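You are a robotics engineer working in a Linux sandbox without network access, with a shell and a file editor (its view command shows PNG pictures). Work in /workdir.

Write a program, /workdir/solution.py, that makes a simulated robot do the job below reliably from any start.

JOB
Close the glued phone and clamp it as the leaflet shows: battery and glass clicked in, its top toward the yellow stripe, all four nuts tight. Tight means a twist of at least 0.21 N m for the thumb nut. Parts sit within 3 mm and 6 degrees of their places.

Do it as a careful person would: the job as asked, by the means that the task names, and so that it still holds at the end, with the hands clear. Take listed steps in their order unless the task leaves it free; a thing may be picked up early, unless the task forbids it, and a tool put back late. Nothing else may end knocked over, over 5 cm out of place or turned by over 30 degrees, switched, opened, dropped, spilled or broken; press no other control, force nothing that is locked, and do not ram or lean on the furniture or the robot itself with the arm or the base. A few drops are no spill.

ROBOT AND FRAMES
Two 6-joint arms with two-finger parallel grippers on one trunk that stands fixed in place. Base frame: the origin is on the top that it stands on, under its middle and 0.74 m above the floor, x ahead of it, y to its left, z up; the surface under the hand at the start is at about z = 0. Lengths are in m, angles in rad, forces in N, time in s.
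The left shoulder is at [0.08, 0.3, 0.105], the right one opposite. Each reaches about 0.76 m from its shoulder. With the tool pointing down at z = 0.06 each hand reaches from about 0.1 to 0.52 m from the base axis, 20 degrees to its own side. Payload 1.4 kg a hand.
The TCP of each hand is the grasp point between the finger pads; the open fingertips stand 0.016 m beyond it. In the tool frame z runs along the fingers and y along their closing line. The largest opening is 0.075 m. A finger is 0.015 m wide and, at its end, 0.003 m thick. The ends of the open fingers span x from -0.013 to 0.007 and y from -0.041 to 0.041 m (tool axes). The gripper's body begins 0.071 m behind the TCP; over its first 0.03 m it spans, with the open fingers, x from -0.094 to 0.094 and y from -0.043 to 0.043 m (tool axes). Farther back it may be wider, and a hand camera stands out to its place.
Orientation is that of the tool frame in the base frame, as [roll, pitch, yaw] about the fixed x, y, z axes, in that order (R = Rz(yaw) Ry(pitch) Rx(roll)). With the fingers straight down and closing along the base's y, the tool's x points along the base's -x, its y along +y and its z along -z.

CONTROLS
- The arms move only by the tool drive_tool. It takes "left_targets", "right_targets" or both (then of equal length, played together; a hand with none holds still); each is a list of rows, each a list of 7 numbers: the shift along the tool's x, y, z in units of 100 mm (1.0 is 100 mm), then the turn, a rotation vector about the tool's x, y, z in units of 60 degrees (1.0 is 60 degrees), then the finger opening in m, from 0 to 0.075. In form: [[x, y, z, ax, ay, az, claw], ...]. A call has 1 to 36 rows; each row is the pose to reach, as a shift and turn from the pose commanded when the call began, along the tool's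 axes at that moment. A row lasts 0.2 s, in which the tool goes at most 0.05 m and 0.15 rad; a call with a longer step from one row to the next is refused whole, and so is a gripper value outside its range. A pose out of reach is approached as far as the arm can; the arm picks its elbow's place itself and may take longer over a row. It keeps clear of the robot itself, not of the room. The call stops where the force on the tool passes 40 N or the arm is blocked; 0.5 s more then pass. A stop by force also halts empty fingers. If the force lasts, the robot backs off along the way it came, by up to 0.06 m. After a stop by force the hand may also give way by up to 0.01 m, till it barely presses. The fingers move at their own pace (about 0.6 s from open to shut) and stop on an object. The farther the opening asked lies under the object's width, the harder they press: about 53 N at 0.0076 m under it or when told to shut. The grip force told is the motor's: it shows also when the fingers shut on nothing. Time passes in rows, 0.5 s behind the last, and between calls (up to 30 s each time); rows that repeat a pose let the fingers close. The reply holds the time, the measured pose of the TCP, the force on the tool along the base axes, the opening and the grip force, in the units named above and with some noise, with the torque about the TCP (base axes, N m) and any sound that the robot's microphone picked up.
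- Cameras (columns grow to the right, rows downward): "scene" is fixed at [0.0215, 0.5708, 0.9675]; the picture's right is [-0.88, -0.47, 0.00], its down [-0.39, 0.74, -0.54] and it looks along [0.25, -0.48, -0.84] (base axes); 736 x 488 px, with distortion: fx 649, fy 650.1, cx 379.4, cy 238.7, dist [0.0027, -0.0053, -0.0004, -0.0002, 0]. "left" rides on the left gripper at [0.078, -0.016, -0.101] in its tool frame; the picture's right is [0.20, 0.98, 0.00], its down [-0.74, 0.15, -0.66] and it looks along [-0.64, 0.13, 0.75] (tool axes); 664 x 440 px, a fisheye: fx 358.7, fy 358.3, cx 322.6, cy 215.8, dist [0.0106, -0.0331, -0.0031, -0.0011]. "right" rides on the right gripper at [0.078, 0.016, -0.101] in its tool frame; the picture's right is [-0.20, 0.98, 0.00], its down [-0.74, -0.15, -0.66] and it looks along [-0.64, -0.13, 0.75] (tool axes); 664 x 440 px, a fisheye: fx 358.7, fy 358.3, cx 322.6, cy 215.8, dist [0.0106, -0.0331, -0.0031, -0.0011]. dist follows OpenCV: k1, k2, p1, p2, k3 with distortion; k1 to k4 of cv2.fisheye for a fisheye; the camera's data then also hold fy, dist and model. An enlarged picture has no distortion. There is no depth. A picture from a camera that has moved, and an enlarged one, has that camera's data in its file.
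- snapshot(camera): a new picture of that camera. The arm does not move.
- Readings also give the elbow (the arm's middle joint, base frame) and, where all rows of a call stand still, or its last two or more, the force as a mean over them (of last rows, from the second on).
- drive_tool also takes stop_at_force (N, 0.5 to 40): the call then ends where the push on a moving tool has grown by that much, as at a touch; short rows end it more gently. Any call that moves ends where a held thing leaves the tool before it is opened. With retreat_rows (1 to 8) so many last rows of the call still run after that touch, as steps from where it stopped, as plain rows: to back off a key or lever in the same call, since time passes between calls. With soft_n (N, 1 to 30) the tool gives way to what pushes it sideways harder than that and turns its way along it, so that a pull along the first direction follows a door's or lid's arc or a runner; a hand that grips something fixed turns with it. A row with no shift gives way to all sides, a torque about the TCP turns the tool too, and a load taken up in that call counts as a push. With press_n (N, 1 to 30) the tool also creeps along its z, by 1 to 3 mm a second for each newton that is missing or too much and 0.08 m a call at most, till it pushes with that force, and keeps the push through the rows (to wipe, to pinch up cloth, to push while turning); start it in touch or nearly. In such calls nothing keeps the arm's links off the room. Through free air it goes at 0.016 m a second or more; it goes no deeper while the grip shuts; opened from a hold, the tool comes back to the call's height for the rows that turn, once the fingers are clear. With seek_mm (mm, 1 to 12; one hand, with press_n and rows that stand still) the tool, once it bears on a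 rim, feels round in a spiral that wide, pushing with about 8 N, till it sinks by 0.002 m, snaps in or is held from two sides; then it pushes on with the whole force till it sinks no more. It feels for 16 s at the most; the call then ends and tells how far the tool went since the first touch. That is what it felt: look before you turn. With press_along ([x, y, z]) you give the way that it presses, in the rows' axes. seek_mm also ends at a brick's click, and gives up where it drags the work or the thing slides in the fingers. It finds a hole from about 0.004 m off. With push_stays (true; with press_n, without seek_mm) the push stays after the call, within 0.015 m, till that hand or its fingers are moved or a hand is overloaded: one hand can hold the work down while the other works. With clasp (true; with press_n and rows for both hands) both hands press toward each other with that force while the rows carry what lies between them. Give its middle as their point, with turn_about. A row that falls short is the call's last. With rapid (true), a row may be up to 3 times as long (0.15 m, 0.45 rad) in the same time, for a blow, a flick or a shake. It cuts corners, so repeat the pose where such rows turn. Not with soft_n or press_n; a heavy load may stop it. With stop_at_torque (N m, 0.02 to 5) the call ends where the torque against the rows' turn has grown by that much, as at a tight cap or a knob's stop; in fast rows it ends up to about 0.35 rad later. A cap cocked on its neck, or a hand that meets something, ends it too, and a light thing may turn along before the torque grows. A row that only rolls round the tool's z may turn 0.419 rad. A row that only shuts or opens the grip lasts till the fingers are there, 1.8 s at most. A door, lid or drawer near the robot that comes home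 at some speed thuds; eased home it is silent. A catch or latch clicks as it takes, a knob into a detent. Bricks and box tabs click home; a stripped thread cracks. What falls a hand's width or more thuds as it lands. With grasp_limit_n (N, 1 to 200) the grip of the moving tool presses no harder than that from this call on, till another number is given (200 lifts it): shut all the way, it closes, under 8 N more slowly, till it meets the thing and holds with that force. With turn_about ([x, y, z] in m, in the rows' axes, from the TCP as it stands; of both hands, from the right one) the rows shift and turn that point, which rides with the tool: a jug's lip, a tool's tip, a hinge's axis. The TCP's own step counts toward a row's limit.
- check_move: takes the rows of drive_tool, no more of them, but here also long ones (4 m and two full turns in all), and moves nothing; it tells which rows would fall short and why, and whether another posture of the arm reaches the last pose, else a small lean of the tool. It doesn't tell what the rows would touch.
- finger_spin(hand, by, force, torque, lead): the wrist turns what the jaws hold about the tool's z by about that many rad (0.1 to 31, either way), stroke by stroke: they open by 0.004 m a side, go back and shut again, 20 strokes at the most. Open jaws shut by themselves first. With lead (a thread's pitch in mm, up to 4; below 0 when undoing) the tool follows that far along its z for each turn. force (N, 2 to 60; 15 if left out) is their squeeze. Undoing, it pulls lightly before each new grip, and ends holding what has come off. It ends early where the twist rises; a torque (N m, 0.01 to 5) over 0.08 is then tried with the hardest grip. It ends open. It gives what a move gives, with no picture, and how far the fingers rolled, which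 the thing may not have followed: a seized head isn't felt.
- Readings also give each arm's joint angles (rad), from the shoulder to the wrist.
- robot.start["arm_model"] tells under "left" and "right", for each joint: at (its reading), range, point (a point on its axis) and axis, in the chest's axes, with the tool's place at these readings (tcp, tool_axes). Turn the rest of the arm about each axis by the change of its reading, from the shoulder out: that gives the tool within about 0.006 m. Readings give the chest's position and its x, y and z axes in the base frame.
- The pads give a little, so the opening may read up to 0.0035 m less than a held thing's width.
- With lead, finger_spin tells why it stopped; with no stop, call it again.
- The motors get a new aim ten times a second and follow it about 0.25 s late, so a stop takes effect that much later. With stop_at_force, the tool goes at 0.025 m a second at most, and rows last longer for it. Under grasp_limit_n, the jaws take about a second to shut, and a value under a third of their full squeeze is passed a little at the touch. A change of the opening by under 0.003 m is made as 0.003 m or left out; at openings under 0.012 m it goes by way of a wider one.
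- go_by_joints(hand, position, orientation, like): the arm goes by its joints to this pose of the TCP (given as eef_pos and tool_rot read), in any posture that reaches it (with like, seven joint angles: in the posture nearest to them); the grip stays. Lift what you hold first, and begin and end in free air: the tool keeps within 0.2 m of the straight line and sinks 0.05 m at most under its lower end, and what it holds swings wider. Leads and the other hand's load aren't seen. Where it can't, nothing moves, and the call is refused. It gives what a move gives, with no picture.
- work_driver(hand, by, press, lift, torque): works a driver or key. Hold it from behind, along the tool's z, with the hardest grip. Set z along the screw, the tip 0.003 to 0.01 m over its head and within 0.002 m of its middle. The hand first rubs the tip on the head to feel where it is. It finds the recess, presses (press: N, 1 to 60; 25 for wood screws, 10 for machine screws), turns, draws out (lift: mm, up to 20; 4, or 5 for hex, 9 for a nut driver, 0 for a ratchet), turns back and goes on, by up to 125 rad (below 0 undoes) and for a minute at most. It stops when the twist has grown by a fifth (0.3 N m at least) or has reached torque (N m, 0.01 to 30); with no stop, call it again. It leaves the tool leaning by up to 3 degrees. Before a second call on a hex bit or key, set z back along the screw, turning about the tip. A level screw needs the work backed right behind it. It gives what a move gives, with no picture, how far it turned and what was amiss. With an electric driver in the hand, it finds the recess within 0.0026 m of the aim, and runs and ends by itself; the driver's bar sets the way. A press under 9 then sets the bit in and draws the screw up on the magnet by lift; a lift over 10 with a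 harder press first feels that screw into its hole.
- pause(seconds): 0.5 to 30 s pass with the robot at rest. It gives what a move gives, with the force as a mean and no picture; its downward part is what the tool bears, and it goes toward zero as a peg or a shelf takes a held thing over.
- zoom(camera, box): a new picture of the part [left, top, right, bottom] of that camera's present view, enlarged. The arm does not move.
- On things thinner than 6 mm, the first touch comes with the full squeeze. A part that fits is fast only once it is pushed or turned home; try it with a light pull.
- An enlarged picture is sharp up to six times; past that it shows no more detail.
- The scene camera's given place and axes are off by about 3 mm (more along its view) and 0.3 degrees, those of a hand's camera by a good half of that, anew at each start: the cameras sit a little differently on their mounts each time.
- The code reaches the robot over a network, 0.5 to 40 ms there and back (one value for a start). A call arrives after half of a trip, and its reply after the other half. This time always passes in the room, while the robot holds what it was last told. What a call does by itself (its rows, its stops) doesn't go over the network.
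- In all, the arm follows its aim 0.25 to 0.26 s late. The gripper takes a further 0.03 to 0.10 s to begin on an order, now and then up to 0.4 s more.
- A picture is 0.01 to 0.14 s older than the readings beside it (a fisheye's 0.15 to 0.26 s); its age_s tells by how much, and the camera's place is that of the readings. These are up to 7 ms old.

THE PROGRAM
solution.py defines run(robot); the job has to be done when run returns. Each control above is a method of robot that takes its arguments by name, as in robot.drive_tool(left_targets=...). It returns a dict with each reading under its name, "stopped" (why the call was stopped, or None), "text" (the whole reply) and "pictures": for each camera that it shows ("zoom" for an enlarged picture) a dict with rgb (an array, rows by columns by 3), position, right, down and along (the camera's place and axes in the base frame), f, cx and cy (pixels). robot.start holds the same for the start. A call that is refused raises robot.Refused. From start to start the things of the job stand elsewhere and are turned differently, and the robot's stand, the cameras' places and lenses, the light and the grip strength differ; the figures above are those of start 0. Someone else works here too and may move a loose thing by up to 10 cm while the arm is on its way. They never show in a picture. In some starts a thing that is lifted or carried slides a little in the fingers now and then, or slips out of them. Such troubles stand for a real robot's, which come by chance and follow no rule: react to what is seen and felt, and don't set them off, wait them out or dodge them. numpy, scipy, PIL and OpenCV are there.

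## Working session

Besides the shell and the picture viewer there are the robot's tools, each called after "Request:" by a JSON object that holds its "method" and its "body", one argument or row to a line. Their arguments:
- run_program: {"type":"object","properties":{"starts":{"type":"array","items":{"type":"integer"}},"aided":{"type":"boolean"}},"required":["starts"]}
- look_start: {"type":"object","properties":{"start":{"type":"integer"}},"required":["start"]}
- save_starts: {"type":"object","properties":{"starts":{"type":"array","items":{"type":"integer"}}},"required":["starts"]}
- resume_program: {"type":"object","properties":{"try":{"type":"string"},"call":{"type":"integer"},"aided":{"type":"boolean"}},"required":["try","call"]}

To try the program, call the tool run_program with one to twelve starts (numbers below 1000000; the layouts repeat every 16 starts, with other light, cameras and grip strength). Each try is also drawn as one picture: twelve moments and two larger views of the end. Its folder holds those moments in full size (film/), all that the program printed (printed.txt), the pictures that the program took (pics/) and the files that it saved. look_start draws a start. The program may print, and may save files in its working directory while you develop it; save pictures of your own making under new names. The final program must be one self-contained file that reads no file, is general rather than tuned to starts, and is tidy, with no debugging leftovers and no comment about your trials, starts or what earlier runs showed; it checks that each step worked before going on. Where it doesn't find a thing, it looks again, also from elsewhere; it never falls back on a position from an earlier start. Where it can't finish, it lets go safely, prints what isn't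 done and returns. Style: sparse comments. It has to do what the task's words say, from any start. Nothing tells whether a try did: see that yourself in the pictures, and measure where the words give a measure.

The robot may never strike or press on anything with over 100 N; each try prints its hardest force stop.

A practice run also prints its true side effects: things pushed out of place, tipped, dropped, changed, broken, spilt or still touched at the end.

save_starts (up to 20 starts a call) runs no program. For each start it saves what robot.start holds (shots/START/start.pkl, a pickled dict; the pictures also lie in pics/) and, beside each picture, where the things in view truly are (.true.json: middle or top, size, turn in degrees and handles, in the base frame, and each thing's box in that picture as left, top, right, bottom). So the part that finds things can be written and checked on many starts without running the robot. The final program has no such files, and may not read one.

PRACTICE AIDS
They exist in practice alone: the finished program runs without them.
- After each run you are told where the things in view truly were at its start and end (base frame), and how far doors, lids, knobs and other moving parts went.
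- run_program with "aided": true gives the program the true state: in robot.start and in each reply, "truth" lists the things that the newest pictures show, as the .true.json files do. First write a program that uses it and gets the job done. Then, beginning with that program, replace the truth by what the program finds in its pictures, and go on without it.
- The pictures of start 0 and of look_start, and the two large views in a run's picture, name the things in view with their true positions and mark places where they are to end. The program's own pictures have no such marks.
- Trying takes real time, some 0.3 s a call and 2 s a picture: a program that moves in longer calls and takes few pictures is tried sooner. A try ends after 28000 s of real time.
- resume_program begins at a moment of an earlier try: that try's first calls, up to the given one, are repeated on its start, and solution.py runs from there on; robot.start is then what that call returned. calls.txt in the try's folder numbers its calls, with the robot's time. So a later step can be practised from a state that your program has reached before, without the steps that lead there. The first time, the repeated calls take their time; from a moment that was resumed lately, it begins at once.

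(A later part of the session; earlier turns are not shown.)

```bash
cd /workdir; cat src/c_parts.py src/d_arm.py
```

```text
# ---------------------------------------------------------------- the parts (mm; z = 0 at the foot)

X_AXIS, Y_AXIS = np.eye(3)[:2]
STUDS = [(-42, -55), (42, 55), (42, -55), (-42, 55)]
PLATE, STUD_TOP = 15, 60


def mirrored(shape, sign, a, b, n1, n2, outer, crease):
    m = np.array([1, sign, 1])
    a, b = (a, b)[::sign]
    shape.edge(m * a, m * b, m * unit(np.array(n1, float)), m * unit(np.array(n2, float)), outer, crease)


def base_shape():
    s = Shape(3.0, graze=0.4)
    s.prism(rect(-95, 95, -70, 70), 0.5, 14.5, DARK, None)
    s.decal(rect(-90.1, -82, -60, 60), 15.1, YELLOW)
    s.spacing = 1.5
    for x, y in STUDS:
        s.block(ring(x, y, 2.5, 8), PLATE, STUD_TOP)
        s.rod(x, y, 3, 46, 59, ANY)
        s.rod(x, y, 2.7, 20, 43, ANY)
        s.decal(ring(x, y, 2.2, 10), 60.3, ANY)
        s.decal(ring(np.sign(x) * 42.7, np.sign(y) * 18, 1.4, 8), 22.3, BRIGHT)
    return s


def cradle_shape():
    s = Shape(1.5)
    floor, knee, top = 7.5, 19.5, 22.5
    s.block(rect(-22, 22, -36, 36), 0, floor)
    s.rim(rect(-22, 22, -36, 36), 0, GREEN, None, up=-1)
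    s.corners(rect(-22, 22, -36, 36), 0, floor, GREEN)
    s.solid([[x, y, z] for y in (-36, 36) for x, z in [(14, floor), (22, floor), (22, top), (17, top), (14, knee)]])
    back, side = unit(np.array([-1.0, 0, 1])), (0, -1, 1)
    s.edge([-22, 36, floor], [-22, -36, floor], UP, -X_AXIS, GREEN, BRIGHT)
    s.edge([22, -36, top], [22, 36, top], UP, X_AXIS, GREEN, BRIGHT)
    s.edge([17, 36, top], [17, -36, top], UP, back, GREEN, BRIGHT)
    s.edge([14, 29.7, knee], [14, -29.7, knee], back, -X_AXIS, GREEN, BRIGHT)
    for g in (1, -1):
        s.solid([[x, g * y, z] for x in (-8, 14)
                 for y, z in [(29.7, floor), (36, floor), (36, top), (32.7, top), (29.7, knee)]])
        mirrored(s, g, [-8, 36, floor], [-22, 36, floor], UP, Y_AXIS, GREEN, BRIGHT)
        mirrored(s, g, [14, 36, top], [-8, 36, top], UP, Y_AXIS, GREEN, BRIGHT)
        mirrored(s, g, [22, 36, top], [17, 36, top], UP, Y_AXIS, GREEN, BRIGHT)
        mirrored(s, g, [-8, 36, top], [-8, 32.7, top], UP, -X_AXIS, GREEN, BRIGHT)
        mirrored(s, g, [-8, 32.7, top], [14, 32.7, top], UP, side, None, BRIGHT)
        mirrored(s, g, [-8, 29.7, knee], [14, 29.7, knee], side, -Y_AXIS, None, BRIGHT)
        mirrored(s, g, [-8, 36, floor], [-8, 36, top], Y_AXIS, -X_AXIS, GREEN, None)
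        mirrored(s, g, [22, 36, floor], [22, 36, top], X_AXIS, Y_AXIS, GREEN, None)
        s.hole(-8, g * 18, 3.7, floor, -GREEN / 2 - BRIGHT)
    return s


def phone_shape():
    s = Shape(2.0)
    outline = rounded(64, 29, 8)
    s.block(outline, 0, 1.3)
    for g in (1, -1):
        s.block(rect(-58, 58, *sorted([g * 27.6, g * 29])), 0, 7)
        s.block(rect(*sorted([g * 62.6, g * 64]), -23, 23), 0, 7)
    s.rim(outline, 0.2, COPPER, None, up=-1)
    for inset, cue in ((0.36, -BRIGHT), (1.08, BRIGHT)):
        s.decal(rounded(64 - inset, 29 - inset, 8 - inset), 7.1, cue)
    s.spacing = 1.0
    for inlay, cue in ((rect(-59, -41.1, -24, 24), GREEN), (rect(45.45, 58.45, -23, 23), DARK)):
        s.block(inlay, 1.3, 4.45)
        s.rim(inlay, 4.45, cue, None)
        s.rim(inlay, 1.4, cue, None, up=-1)
    for chip in (rect(-55.4, -46.5, 9.5, 18.5), rect(-55.9, -44.05, -20, -0.1)):
        s.decal(chip, 5.03, -GREEN)
    return s


def battery_shape():
    s = Shape(2.0)
    s.prism(rect(-39, 39, -17, 17), 0, 4, WHITE, None)
    return s


def glass_shape():
    s = Shape(2.0)
    s.prism(rounded(64, 29, 7.7), 1.5, 4, WHITE, None)
    s.decal(rect(-48, 52, -26, 26), 4, -WHITE)
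    s.edge([-26, -24, 4], [-26, 24, 4], UP, UP, None, YELLOW)
    s.decal(rect(-57.6, -54.6, -9, 9), 4, -BRIGHT)
    return s


def pad_shape():
    s = Shape(2.0)
    outline = rounded(63.5, 28.5, 8)
    s.block(outline, 0, 10)
    s.rim(outline, 10, (BLUE + WHITE) / 2, BRIGHT)
    s.rim(outline, 0, COPPER, None, up=-1)
    for a, b in zip(outline, np.roll(outline, -1, 0)):
        n = unit(np.array([b[1] - a[1], a[0] - b[0], 0]))
        s.edge([*a, 4.2], [*b, 4.2], n, n, None, -COPPER)
    s.prism(rect(-17.5, 17.5, -8.8, 8.8), 10, 25.5, -BRIGHT, None)
    return s


def sleeve_shape():
    s = Shape(1.0)
    s.block(ring(0, 0, 10), 0, 28)
    s.rim(ring(0, 0, 10.03, 40), 28, WHITE, BRIGHT)
    s.rim(ring(0, 0, 10.03, 40), 0, WHITE, None, up=-1)
    s.rod(0, 0, 10, 1, 27, WHITE)
    s.hole(0, 0, 3.6, 28)
    return s


def bar_shape():
    s = Shape(1.5)
    s.prism(rect(-10, 10, -67, 67), 0, 10, BLUE)
    for y in (-55, 55):
        s.hole(0, y, 3.8, 10, -BLUE / 2 - BRIGHT)
    return s


def nut_shape():
    s = Shape(1.0)
    s.prism(ring(0, 0, 14.1, 12), 5, 15, YELLOW, YELLOW)
    s.hole(0, 0, 3.4, 15)
    s.block(ring(0, 0, 8), 0, 5)
    s.rim(ring(0, 0, 8), 0, YELLOW, None, up=-1)
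    return s


def finger_shape(g):
    """The finger on the +y (g = 1) or -y side, its pad at y = 0."""
    s = Shape(1.5, graze=0.02)
    mirrored(s, g, [-7.15, -0.2, 13], [-44.1, 1.72, -29], -Y_AXIS, (-1, 0, 0.8), -BRIGHT, None)
    mirrored(s, g, [4, -0.2, 15], [-4, -0.2, 15], -Y_AXIS, UP, -BRIGHT, None)
    mirrored(s, g, [6.84, 3.7, 10], [7.19, 8.48, -16], (0, 1, 0.2), X_AXIS, -BRIGHT, None)
    mirrored(s, g, [7.28, 12.04, -23], [7.13, 21.39, -45], (0, 1, 0.5), X_AXIS, -BRIGHT, None)
    for sections in ([(15, -5.4, 0, 2.8), (-19, -35, 1.2, 9.5)], [(-19, -35, 1.2, 9.5), (-46, -59, 2.4, 22)],
                     [(-46, -59, 2.4, 22), (-62, -92, 2.8, 24)]):
        s.solid([[x, g * y, z] for z, back, inner, outer in sections for x in (back, 7.2) for y in (inner, outer)])
    return s


def palm_shape():
    s = Shape()
    s.block(rect(-94, 16, -50, 50), -100, -56)
    return s


FINGERS = {g: finger_shape(g) for g in (1, -1)}
PALM = palm_shape()
TIP = 16 * MM


class Kind:
    """A part's shape, how many turns leave it alike, its grips as (x, y, fingertip z, yaw, width, cost),
    and how far the fingertips may be off that height."""

    def __init__(self, name, shape, turns=1, grips=(), give=1.2):
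        self.name, self.shape, self.turns, self.grips, self.give = name, shape, turns, grips, give
        self.height = shape.points[:, 2].max()
        self.radius = np.linalg.norm(shape.points[:, :2], axis=1).max()
        self.alike = np.array([turn("z", 2 * np.pi * k / turns) for k in range(turns)])


BASE = Kind("base", base_shape())
CRADLE = Kind("cradle", cradle_shape(), 1, [(18, 0, 10.5, yaw, 8, 0) for yaw in (90, -90)])
PHONE = Kind("phone", phone_shape(), 1, [(0, 0, z, yaw, 58, cost) for yaw in (0, 180) for z, cost in ((-1, 0), (2, 1))])
BATTERY = Kind("battery", battery_shape(), 2, [(0, 0, 0.8, 0, 34, 0)], 0.6)
GLASS = Kind("glass", glass_shape(), 1, [(0, 0, 0.8, yaw, 58, 0) for yaw in (0, 180)], 0.6)
PAD = Kind("pad", pad_shape(), 2, [(0, 0, 13, 0, 17.6, 0), (0, 0, 13, 90, 35, 0.5)])
SLEEVE = Kind("sleeve", sleeve_shape(), 24, [(0, 0, 15, 0, 20, 0)], 1.6)
BAR = Kind("bar", bar_shape(), 2, [(0, y, 2.5, 90, 20, abs(y) / 20) for y in (0, -20, 20)])
NUT = Kind("nut", nut_shape(), 12, [(0, 0, 4, 0, 27.3, 0)])


# ---------------------------------------------------------------- what is believed about cameras, arms and parts

class Trouble(Exception):
    """A step went wrong and may be tried again."""


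class Belief:
    """Joint covariance of the errors of all arms, cameras and parts (an error-state Kalman filter)."""

    def __init__(self):
        self.P = np.zeros((0, 0))

    def add(self, sigma):
        self.P = np.pad(self.P, (0, len(sigma)))
        index = np.arange(len(self.P) - len(sigma), len(self.P))
        self.loosen(index, sigma)
        return index

    def loosen(self, index, sigma, keep=1.0):
        self.P[index] *= np.reshape(keep, (-1, 1))
        self.P[:, index] *= keep
        self.P[index, index] += np.square(sigma)

    def expect(self, eye, part):
        """The part's pose in the camera, how far it may be off, and what an offset tells about all errors."""
        def seen_with(dx):
            return inv(eye.camera(eye.x + dx)) @ part.pose

        T, eps = seen_with(0), 1e-5
        H = np.zeros((6, len(self.P)))
        H[:, eye.index] = np.transpose([unstep(inv(T) @ seen_with(eps * e)) for e in np.eye(len(eye.x))]) / eps
        H[:, part.index] = np.eye(6)
        spread = np.linalg.cholesky(H @ self.P @ H.T + np.diag((UNITS * eye.noise) ** 2))
        return T, spread, np.linalg.solve(spread, H @ self.P).T


class SceneCamera:
    name, held = "scene", None
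    noise = np.array([0.4, 0.4, 0.4, 0.1, 0.1, 0.1])

    def __init__(self, belief, picture):
        self.mount = picture.pose
        self.x = np.zeros(6)
        self.index = belief.add(UNITS * [3, 3, 5, 0.3, 0.3, 0.3])

    def camera(self, x=None):
        return self.mount @ step(self.x if x is None else x)

    def absorb(self, dx):
        self.x = self.x + dx


class Part:
    def __init__(self, belief, kind, T, sigma):
        self.belief, self.kind, self.pose = belief, kind, T
        self.index = belief.add(UNITS * sigma)
        self.slot = None

    def put(self, T, sigma):
        self.pose = T
        self.belief.loosen(self.index, UNITS * sigma, keep=0.0)

    def absorb(self, dx):
        self.pose = self.pose @ step(dx)


# ---------------------------------------------------------------- an arm

PLAY = DEG * np.array([0.2, 0.1, 0.1, 0.15, 0.17, 0.12])
LAG = DEG * np.array([0.2, 0.4, 0.42, 0.35, 0.35, 0.3])
JITTER = DEG * np.array([0.09, 0.15, 0.17, 0.14, 0.12, 0.14])
WANDER = 0.15 * DEG
STIFFNESS = np.array([80, 80, 80, 10, 10, 10])
Q_MID = np.array([0.0, 0.5, 1.5, 1.2, 0.0, 0.0])
JOINT_SETS = [np.flatnonzero([k >> j & 1 for j in range(6)]) for k in range(1, 64)]
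WIDE_OPEN = 0.075


class Wire:
    """The line to the robot; keeps its newest readings."""

    def __init__(self, robot):
        self.robot, self.readings, self.sounds = robot, robot.start, ""

    def call(self, control, **args):
        try:
            reply = getattr(self.robot, control)(**args)
        except self.robot.Refused as refusal:
            raise Trouble(f"{control} refused: {refusal}")
        if "t" in reply:
            self.readings = reply
            self.sounds += str(reply.get("heard") or "")
        return reply

    def pause(self):
        self.call("pause", seconds=0.5)

    def picture(self, camera, box=None):
        if box is None:
            return Picture(self.call("snapshot", camera=camera)["pictures"][camera])
        return Picture(self.call("zoom", camera=camera, box=[int(round(v)) for v in box])["pictures"]["zoom"])


class Arm:
    """Moves in true poses. Its errors x are: stand, joint offsets, joint gains, passing joint errors, tool."""
    noise = np.array([0.12, 0.12, 0.12, 0.06, 0.06, 0.06])

    def __init__(self, wire, belief, name, picture):
        self.wire, self.belief, self.name = wire, belief, name
        self.command = self.reading
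        self.link = inverse(name, self.reading)
        self.mount = inv(self.reading) @ picture.pose
        self.jaws = self.opening
        self.x = np.zeros(30)
        self.index = belief.add(np.r_[UNITS * [1.5, 1.5, 1.5, 0.15, 0.15, 0.15], DEG * np.array([1.5, 2, 2, 2.5, 1.5, 3]),
                                      DEG * np.array([0.3, 0.8, 0.8, 0.8, 0.3, 0.3]), [WANDER] * 6,
                                      UNITS * [1, 1, 1, 0.2, 0.2, 0.2]])
        self.held = self.grip = None
        self.busy = True

    @property
    def reading(self):
        r = self.wire.readings
        return pose(Rotation.from_euler("xyz", r[self.name + "_tool_rot"]).as_matrix(), r[self.name + "_eef_pos"])

    @property
    def opening(self):
        return self.wire.readings[self.name + "_opening"]

    @property
    def force(self):
        r = self.wire.readings
        return np.array(r.get(self.name + "_mean force", r[self.name + "_wrist_force"]))

    @property
    def torque(self):
        return np.array(self.wire.readings[self.name + "_wrist_torque"])

    @property
    def pose(self):
        return self.model(self.link, self.x)

    def model(self, q, x):
        return step(x[:6]) @ forward(self.name, q + x[6:12] + x[12:18] * (q - Q_MID) + x[18:24]) @ step(x[24:])

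    def joints(self, T):
        x = self.x
        q = inverse(self.name, inv(step(x[:6])) @ T @ inv(step(x[24:])))
        return (q - x[6:12] - x[18:24] + x[12:18] * Q_MID) / (1 + x[12:18])

    def camera(self, x=None):
        return self.model(self.link, self.x if x is None else x) @ self.mount

    def absorb(self, dx):
        self.x = self.x + dx

    def hand(self, seen=False, spread=None):
        """Palm and fingers as bodies before the hand's camera."""
        palm = Body(PALM, inv(self.mount), spread=spread, seen=False, margin=1.2 * MM)
        return [palm] + [Body(FINGERS[g], shift(0, g * self.opening / 2, 0), palm, seen=seen, margin=1.2 * MM)
                         for g in (1, -1)]

    def note(self, way):
        """Takes up the gear play along the way gone and ages the passing errors."""
        before, q = self.link, inverse(self.name, self.reading)
        for aim in way:
            self.link = np.clip(self.link, aim - PLAY - LAG, aim + PLAY + LAG)
        self.link = np.clip(self.link, q - PLAY, q + PLAY)
        moved = np.abs(np.diff([before, *way, self.link], axis=0)).sum(0) if len(way) > 4 else np.abs(self.link - before)
        keep = np.exp(-moved / (12 * DEG)) * (1 - 0.1 * np.minimum(moved / (0.3 * DEG), 1))
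        self.x[18:24] *= keep
        self.belief.loosen(self.index[18:24], WANDER * np.sqrt(1 - keep ** 2), keep)

    def send(self, aims, jaws=None, **options):
        """Plays joint aims as rows; returns why the robot stopped, if it did."""
        jaws = np.broadcast_to(self.jaws if jaws is None else jaws, len(aims))
        rows, last, q = [], self.command, inverse(self.name, self.command)
        for aim, width in zip(aims, jaws):
            d = unstep(inv(last) @ forward(self.name, aim))
            n = int(max(norm(d[:3]) / 0.045, norm(d[3:]) / 0.146)) + 1
            rows += [(q + (aim - q) * k / n, width) for k in range(1, n + 1)]
            last, q = forward(self.name, aim), aim
        while rows:
            count = len(rows) if len(rows) <= 36 else min(36, len(rows) - 4)
            batch, rows = rows[:count], rows[count:]
            targets = [[*map(float, unstep(inv(self.command) @ forward(self.name, q)) / (UNITS * ([100] * 3 + [60] * 3))),
                        float(np.clip(width, 0, WIDE_OPEN))] for q, width in batch]
            stopped = self.wire.call("drive_tool", **{self.name + "_targets": targets}, **options)["stopped"]
            self.jaws = batch[-1][1]
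            self.command = self.reading if stopped else forward(self.name, batch[-1][0])
            self.note([] if stopped else [q for q, _ in batch])
            if stopped:
                return stopped
        return None

    def aims(self, way):
        """Joint aims that run ahead of a way by the friction's lag; idle joints keep their aim."""
        lead = np.clip((inverse(self.name, self.command) - self.link) / (PLAY + LAG), -1, 1)
        aims = []
        for a, b in zip([self.link, *way], way):
            lead = np.clip(lead + (b - a) / (0.08 * DEG), -1, 1)
            aims.append(np.clip(b + lead * (PLAY + LAG), Q_LOW, Q_HIGH))
        return aims

    def follow(self, way, jaws=None, rest=2):
        if np.isnan(way).any():
            raise Trouble("out of reach")
        aims = self.aims(way)
        stopped = self.send(aims + aims[-1:] * rest, jaws)
        if stopped:
            raise Trouble(stopped)

    def reach(self, T):
        """Joint angles for this pose, leaning the tool about its tip as little as the joints demand."""
        tip = apply(T, [0, 0, TIP])
        axis = unit(np.cross(tip - ROOT[self.name], UP))
        leans = DEG * np.r_[np.arange(0, 10, 0.25), np.arange(10, 60), -np.arange(0.25, 10, 0.25), -np.arange(10, 40)]
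        poses = np.tile(shift(*tip), (len(leans), 1, 1))
        poses[:, :3, :3] = Rotation.from_rotvec(np.outer(leans, axis)).as_matrix() @ T[:3, :3]
        q = self.joints(poses @ shift(0, 0, -TIP))
        return q[np.argmax(np.minimum(leeway(q), 1.2 * DEG) - 0.001 * np.abs(leans))]

    def line(self, goal, pace=10 * MM):
        start = self.pose
        d = unstep(inv(start) @ goal)
        n = int(max(norm(d[:3]) / pace, norm(d[3:]) / 0.12)) + 1
        return [self.reach(blend(start, goal, k / n)) for k in range(1, n + 1)]

    def loaded(self, q, force):
        """The joint aim that makes the fingertips push with this force when they are held at q."""
        return q + jacobian(self.name, q, (0, 0, TIP))[:3].T @ force / STIFFNESS

    def glide(self, goal, pace=10 * MM, jaws=None, rest=2):
        self.follow(self.line(goal, pace), jaws, rest)

    def set_jaws(self, width, rest=2, **options):
        stopped = self.send([inverse(self.name, self.command)] * (1 + rest), width, **options)
        if stopped:
            raise Trouble(stopped)

    def miss(self, goal, point):
        now = self.pose
        return np.r_[apply(goal, point) - apply(now, point), rotvec(goal @ inv(now))]

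    def settle(self, goal, tolerance, point=(0, 0, TIP), tries=8):
        """Nudges as few joints as will do till a point of the tool is within tolerance (mm, degrees; base axes)."""
        tolerance, boost = UNITS * tolerance, np.zeros(6)
        leaning = self.model(self.reach(goal), self.x)
        goal = shift(*(apply(goal, point) - apply(leaning, point))) @ leaning
        for done in range(tries):
            miss = self.miss(goal, point) / tolerance
            if np.abs(miss).max() < 1:
                return done
            J = jacobian(self.name, self.link, point) / tolerance[:, None]
            best = (np.inf, None, None)
            for joints in JOINT_SETS:
                dq = np.linalg.lstsq(J[:, joints], miss, rcond=None)[0]
                cost = norm(miss - J[:, joints] @ dq) ** 2 + norm(J[:, joints] * JITTER[joints]) ** 2
                best = min(best, (cost, joints, dq), key=lambda b: b[0])
            _, joints, dq = best
            aim, before = inverse(self.name, self.command), self.link
            aim[joints] = before[joints] + dq + np.sign(dq) * (PLAY + LAG + boost)[joints]
            stopped = self.send([np.clip(aim, Q_LOW, Q_HIGH)] * 3)
            if stopped:
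                raise Trouble(stopped)
            stuck = (self.link - before)[joints] / dq < 0.35
            boost[joints] = np.where(stuck, boost[joints] + 0.1 * DEG, 0)
        return tries
```

```bash
cd /workdir; cat src/e_plan.py src/g_bench.py
```

```text
# ---------------------------------------------------------------- room for the hand

def hand_points():
    """Points under one finger (y from its pad) and under the rest of the hand, in the tool's frame."""
    finger = []
    for z in np.r_[np.arange(16, -4, -2.5), np.arange(-4, -60, -5)]:
        back = np.interp(-z, [-16, 19, 46, 60], [-5.5, -35, -64, -94])
        thick = np.interp(-z, [-16, 19, 46, 60], [3, 9.5, 22, 24])
        n = int((7 - back) / 7) + 2
        finger += [(x, y, z) for x in np.linspace(back, 7, n) for y in (0, thick)]
        finger += [(x, y, z) for x in (back, 7) for y in np.arange(6, thick, 6)]
    body = [(x, y, -58) for x in np.linspace(-96, 16, 15) for y in np.linspace(-50, 50, 13)]
    body += [(x, y, -78) for x in np.linspace(20, 100, 9) for y in np.linspace(-40, 40, 9)]
    body += [(x, y, z) for x, y in ring(-44, 0, 45, 12) for z in (-130, -190, -250)]
    body += [(100, y, -125) for y in (-40, 0, 40)]
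    return np.array(finger) * MM, np.array(body) * MM


FINGER_POINTS, BODY_POINTS = hand_points()


def hand_cloud(opening):
    finger = FINGER_POINTS + [0, opening / 2, 0]
    return np.vstack([finger, finger * [1, -1, 1], BODY_POINTS])


class Terrain:
    """Heights of everything on the table, one cell per mm."""
    corner, cells = np.array([-0.2, -1.0]), (1100, 1900)

    def __init__(self, solids):
        self.height = np.zeros(self.cells, np.uint8)
        for points in sorted(solids, key=lambda p: p[:, 2].max()):
            outline = cv2.convexHull(np.round((points[:, :2] - self.corner)[:, ::-1] / MM).astype(np.int32))
            cv2.fillConvexPoly(self.height, outline, int(np.clip(np.ceil(points[:, 2].max() / MM - 0.3), 0, 255)))
        self.grown = {}

    def under(self, points, margin):
        if margin not in self.grown:
            self.grown[margin] = cv2.dilate(self.height, cv2.getStructuringElement(
                cv2.MORPH_ELLIPSE if margin < 5 else cv2.MORPH_RECT, (2 * margin + 1,) * 2))
        cell = np.clip(np.round((points[..., :2] - self.corner) / MM), 0, np.array(self.cells) - 1).astype(int)
        return self.grown[margin][cell[..., 0], cell[..., 1]] * MM

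    def clearance(self, poses, cloud, margin, floor=0.0):
        """Height of each pose's lowest point over whatever stands within margin (mm) of it."""
        points = cloud @ np.swapaxes(poses[..., :3, :3], -1, -2) + poses[..., None, :3, 3]
        under = self.under(points, margin)
        return (np.minimum(points[..., 2], 0.254) - np.where(under > 0, np.maximum(under, floor), floor)).min(-1)


# ---------------------------------------------------------------- choosing grips and ways

TILTS = DEG * np.array([0, 5, 10, 15, 20, 25, 30, 35, -5, -10, -15, -20, -25])


class Grip:
    """The tool's pose in the part's frame, leaning about the line on which the fingers close."""

    def __init__(self, grip, tilt):
        x, y, z, yaw, width, cost = grip
        self.width, self.tilt = width * MM, tilt
        self.cost = cost + (tilt / (18 * DEG)) ** 2 * (1 if tilt > 0 else 1.5)
        self.pose = tool_down(MM * np.array([x, y, z + 5.5 * abs(np.sin(tilt))]), yaw * DEG, tilt) @ shift(0, 0, -TIP)


def strain(arm, poses, lift, opening, terrain):
    """What it costs to stand at each pose and to rise from it by lift; infinite where that can't be done."""
    room = np.minimum(leeway(arm.joints(poses)), leeway(arm.joints(raised(poses, lift))))
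    cost = np.where(room > 3 * DEG, (np.maximum(12 * DEG - room, 0) / (7 * DEG)) ** 2, np.inf)
    able = np.flatnonzero(np.isfinite(cost))
    if len(able):
        cloud = hand_cloud(opening)
        tight = terrain.clearance(poses[able], cloud, 2, floor=0.5 * MM)
        roomy = terrain.clearance(poses[able], cloud[cloud[:, 2] < 5 * MM], 7)
        cost[able] += np.where(tight > -0.01 * MM, np.clip((6 * MM - roomy) / (8 * MM), 0, 2), np.inf)
    return cost


def eased(arm, corners, pace):
    """Rows along a polyline of joint angles that start and end gently."""
    corners = np.array(corners)
    poses = [forward(arm.name, q) for q in corners]
    need = [max(norm(d[:3]) / pace, norm(d[3:]) / 0.135, np.abs(b - a).max() / 0.16, 1e-6)
            for a, b, d in zip(corners, corners[1:], (unstep(inv(A) @ B) for A, B in zip(poses, poses[1:])))]
    along = np.r_[0, np.cumsum(need)]
    n = int(along[-1]) + 3
    speed = np.minimum(np.minimum(np.arange(1, n + 1), np.arange(n, 0, -1)) / 3, 1)
    at = np.cumsum(speed) / speed.sum() * along[-1]
    return list(np.stack([np.interp(at, along, corners[:, j]) for j in range(6)], 1))


def route(arm, goal, terrain, cloud, pace):
    """Up, across at the lowest height that is clear, and down to the goal."""
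    start = arm.pose

    def column(T, z):
        n = int(max(z - T[2, 3], 0) / 0.02) + 1
        return [arm.reach(raised(T, max(z - T[2, 3], 0) * k / n)) for k in range(1, n + 1)]

    def drawn_in(T, z, radius):
        out = (T[:3, 3] - ROOT[arm.name]) * [1, 1, 0]
        return arm.reach(shift(*(out * (np.clip(norm(out), 0.2, radius) / norm(out) - 1))) @ raised(T, max(z - T[2, 3], 0)))

    best = (-np.inf, None)
    for z, radius in [(z, None) for z in (0.07, 0.09, 0.11, 0.13)] + [(z, r) for r in (0.36, 0.26) for z in (0.12, 0.16)]:
        up, down = column(start, z), column(goal, z)[::-1]
        via = [up[-1]] + ([drawn_in(T, z, radius) for T in (start, goal)] if radius else []) + [down[0]]
        if leeway(np.array(via)).min() < -1 * DEG:
            continue
        across = [a + (b - a) * s for a, b in zip(via, via[1:])
                  for s in np.linspace(0, 1, int(np.abs(b - a).max() / 0.06) + 2)]
        poses = np.array([arm.model(q, arm.x) for q in across])
        clear = terrain.clearance(poses, cloud, 12, floor=28 * MM)
        best = max(best, (clear.min(), [arm.link] + up + across + down + [arm.reach(goal)]), key=lambda b: b[0])
        if best[0] > 12 * MM:
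            break
    if best[0] < -20 * MM:
        raise Trouble("no clear way")
    return eased(arm, best[1], pace)


# ---------------------------------------------------------------- the bench: seeing and moving

ON_TABLE = np.array([6, 6, 0.6, 0.3, 0.3, 6])
ANYHOW = np.array([6, 6, 4, 6, 6, 6])
AS_SEEN = np.array([0.3, 0.3, 0.2, 0.2, 0.2, 0.3])
SEATED = np.array([1.0, 1.0, 0.3, 0.2, 0.2, 1.0])
ASKEW = np.array([3, 3, 3, 4, 4, 4])
IN_GRIP = np.array([1, 0.3, 1, 0.8, 1.5, 0.8])


class Slot:
    """A place in the clamp, the heights at which its part engages and is let go, and the aim's tolerance (mm)."""

    def __init__(self, kind, x, y, z, yaw, entry, release, tolerance):
        self.kind, self.pose = kind, flat(x * MM, y * MM, z * MM, yaw * DEG)
        self.entry, self.drop, self.tolerance = (entry - z) * MM, (release - z) * MM, tolerance
        self.part = self.seat = None
        self.done = False


class Bench:
    def __init__(self, robot):
        self.wire, self.belief = Wire(robot), Belief()
        self.first = {name: Picture(data) for name, data in robot.start["pictures"].items()}
        self.scene = SceneCamera(self.belief, self.first["scene"])
        self.arms = [Arm(self.wire, self.belief, name, self.first[name]) for name in ("left", "right")]
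        self.parts, self.fixtures, self.slots, self.base = [], [], [], None

    def add(self, kind, T, sigma):
        self.parts.append(Part(self.belief, kind, T, sigma))
        return self.parts[-1]

    def lying(self):
        return [p for p in self.parts if p.slot is None and all(arm.held is not p for arm in self.arms)]

    def terrain(self, without=(), mover=None):
        placed = [(p.kind, p.pose) for p in self.lying() if p not in without]
        placed += [(s.kind, self.base.pose @ s.seat) for s in self.slots if s.part and s.part not in without]
        solids = [apply(T, hull) for kind, T in placed for hull in kind.shape.hulls]
        solids += [np.c_[ring(x, y, r), np.full(16, z)]
                   for x, y, r, z in [(0, 0, 0.055, 0.3)] + [(*ROOT[a.name][:2], 0.05, 0.15) for a in self.arms]]
        solids += [apply(arm.pose, hand_cloud(arm.opening)) + 0.2 * UP for arm in self.arms if mover not in (None, arm)]
        return Terrain(solids + self.fixtures)

    # ------------------------------------------------------------ seeing

    def staged(self, eye, part, T, spread, slip, extra):
        """The bodies that a picture of this part shows or is hidden by."""
        main = Body(part.kind.shape, T, spread=spread)
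        bodies = {part: main}
        if part is self.base:
            for slot in self.slots:
                if slot.part:
                    bodies[slot.part] = Body(slot.kind.shape, slot.seat, main, loose(*extra.get(slot.part, AS_SEEN)))
        for other in self.lying():
            if other is not part and norm((other.pose - part.pose)[:2, 3]) < other.kind.radius + part.kind.radius + 0.03:
                bodies[other] = Body(other.kind.shape, T @ inv(part.pose) @ other.pose, seen=False, margin=2 * MM)
        if eye is not self.scene:
            bodies["palm"], bodies["finger"], bodies["thumb"] = eye.hand()
            if eye.held:
                bodies["grip"] = Body(None, shift(0, 0, TIP), bodies["palm"], loose(*(slip * IN_GRIP)))
                bodies[eye.held] = Body(eye.held.kind.shape, shift(0, 0, -TIP) @ eye.grip, bodies["grip"], margin=0.8 * MM)
        return bodies

    def match(self, eye, pictures, part, slip=1.0, extra=None, tries=4):
        """Fits a part, what is in the hand and the extra seated parts, from several first guesses."""
        extra = extra or {}
        T, spread, gain = self.belief.expect(eye, part)
        sizes = np.linalg.norm(spread, axis=1)
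        off = max((sizes[:3].max() + sizes[3:].max() * part.kind.radius) / MM, slip if eye.held else 0,
                  *(sigma[0] for sigma in extra.values()))
        reach = [r for r in (16, 8, 4) if r < 4 * off] + [2, 1.2]
        rng, best = np.random.default_rng(0), (-np.inf, None)
        for attempt in range(tries):
            bodies = self.staged(eye, part, T, spread, slip, extra)
            free = [bodies[key] for key in (part, "grip", *extra) if key in bodies]
            for body in free if attempt else ():
                body.z = rng.normal(size=len(body.z)) * 0.8
            fit(pictures, list(bodies.values()), reach)
            wanted = [bodies[key].support for key in (part, eye.held, *extra) if key]
            best = max(best, (sum(wanted) - 0.003 * sum(norm(b.z) ** 2 for b in free), bodies), key=lambda b: b[0])
            if min(wanted) > 0.9:
                break
        return best[1], gain

    def trust(self, eye, part, bodies, gain):
        main = bodies[part]
        dx = gain @ main.z
        for thing in [self.scene, *self.arms, *self.parts]:
            thing.absorb(dx[thing.index])
        self.belief.P -= gain @ (np.eye(6) - main.cov) @ gain.T
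        if eye.held and bodies[eye.held].support > 0.5:
            eye.grip = eye.mount @ bodies[eye.held].pose

    def zoom(self, eye, points, margin=20):
        """A picture of just the part of the view that holds these points."""
        frame = self.first[eye.name]
        uv = frame.project(apply(inv(eye.camera()), points))
        low, high = np.maximum(uv.min(0) - margin, 0), np.minimum(uv.max(0) + margin, frame.size)
        shape = frame.size / frame.size[1] if eye is self.scene else np.ones(2)
        size = max(((high - low) / shape).max(), 82 if eye is self.scene else 130) * shape
        if size[1] > 400:
            return self.wire.picture(eye.name)
        corner = np.clip((low + high - size) / 2, 0, frame.size - size)
        return self.wire.picture(eye.name, np.r_[corner, corner + size])

    def look(self, eye, part, focus=None, **options):
        """Sees a part about where it is expected and updates all beliefs. Returns the fitted bodies or None."""
        self.belief.loosen(part.index, UNITS * ([0.1, 0.1, 0, 0, 0, 0.04] if part is self.base else [0.3, 0.3, 0, 0, 0, 0.3]))
        for again in (False, True):
            if part is self.base and eye is not self.scene:
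                pictures = [self.wire.picture(eye.name)] + ([] if focus is None else [self.zoom(eye, focus)])
            else:
                pictures = [self.zoom(eye, apply(part.pose, part.kind.shape.points), 50 if again else 30)]
            bodies, gain = self.match(eye, pictures, part, **options)
            main = bodies[part]
            if main.support > 0.6 and main.matched > 14 and (again or norm(main.z) < 4.5):
                self.trust(eye, part, bodies, gain)
                return bodies
            self.wire.pause()
            self.belief.loosen(part.index, UNITS * [3, 3, 1, 0.5, 0.5, 2])
            options["tries"] = 12
        return None

    def find_fingers(self, arm, pictures):
        """Corrects the camera's place on the hand from pictures of the open fingers."""
        mount = Body(None, np.eye(4), spread=loose(1.5, 1.5, 2.2, 0.12, 0.12, 0.12))
        palm, *fingers = arm.hand(seen=True)
        palm.parent, palm.shape = mount, None
        fit(pictures, [mount, palm, *fingers], (6, 3, 1.5, 1))
        arm.mount = inv(palm.pose)
        return min(f.support for f in fingers)

    # ------------------------------------------------------------ moving

    def travel(self, arm, goal, jaws=None):
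        for other in self.arms:
            if other is not arm and other.busy:
                self.park(other)
        self.carry(arm, goal, jaws)
        arm.busy = True
        self.wire.pause()

    def carry(self, arm, goal, jaws=None):
        cloud = hand_cloud(max(arm.opening, jaws or 0))
        if arm.held:
            cloud = np.vstack([cloud, apply(arm.grip, arm.held.kind.shape.edges[::2, 0])])
        way = route(arm, goal, self.terrain(mover=arm), cloud, 0.028 if arm.held else 0.042)
        widths = None if jaws is None else [arm.jaws if k < len(way) // 2 else jaws for k in range(len(way) + 1)]
        arm.follow(way, widths, rest=1)

    def park(self, arm):
        az = 0.0 if arm.name == "left" else -35 * DEG
        self.carry(arm, tool_down(ROOT[arm.name] * [1, 1, 0] + [0.18 * np.cos(az), 0.18 * np.sin(az), 0.15], az))
        arm.busy = False
```

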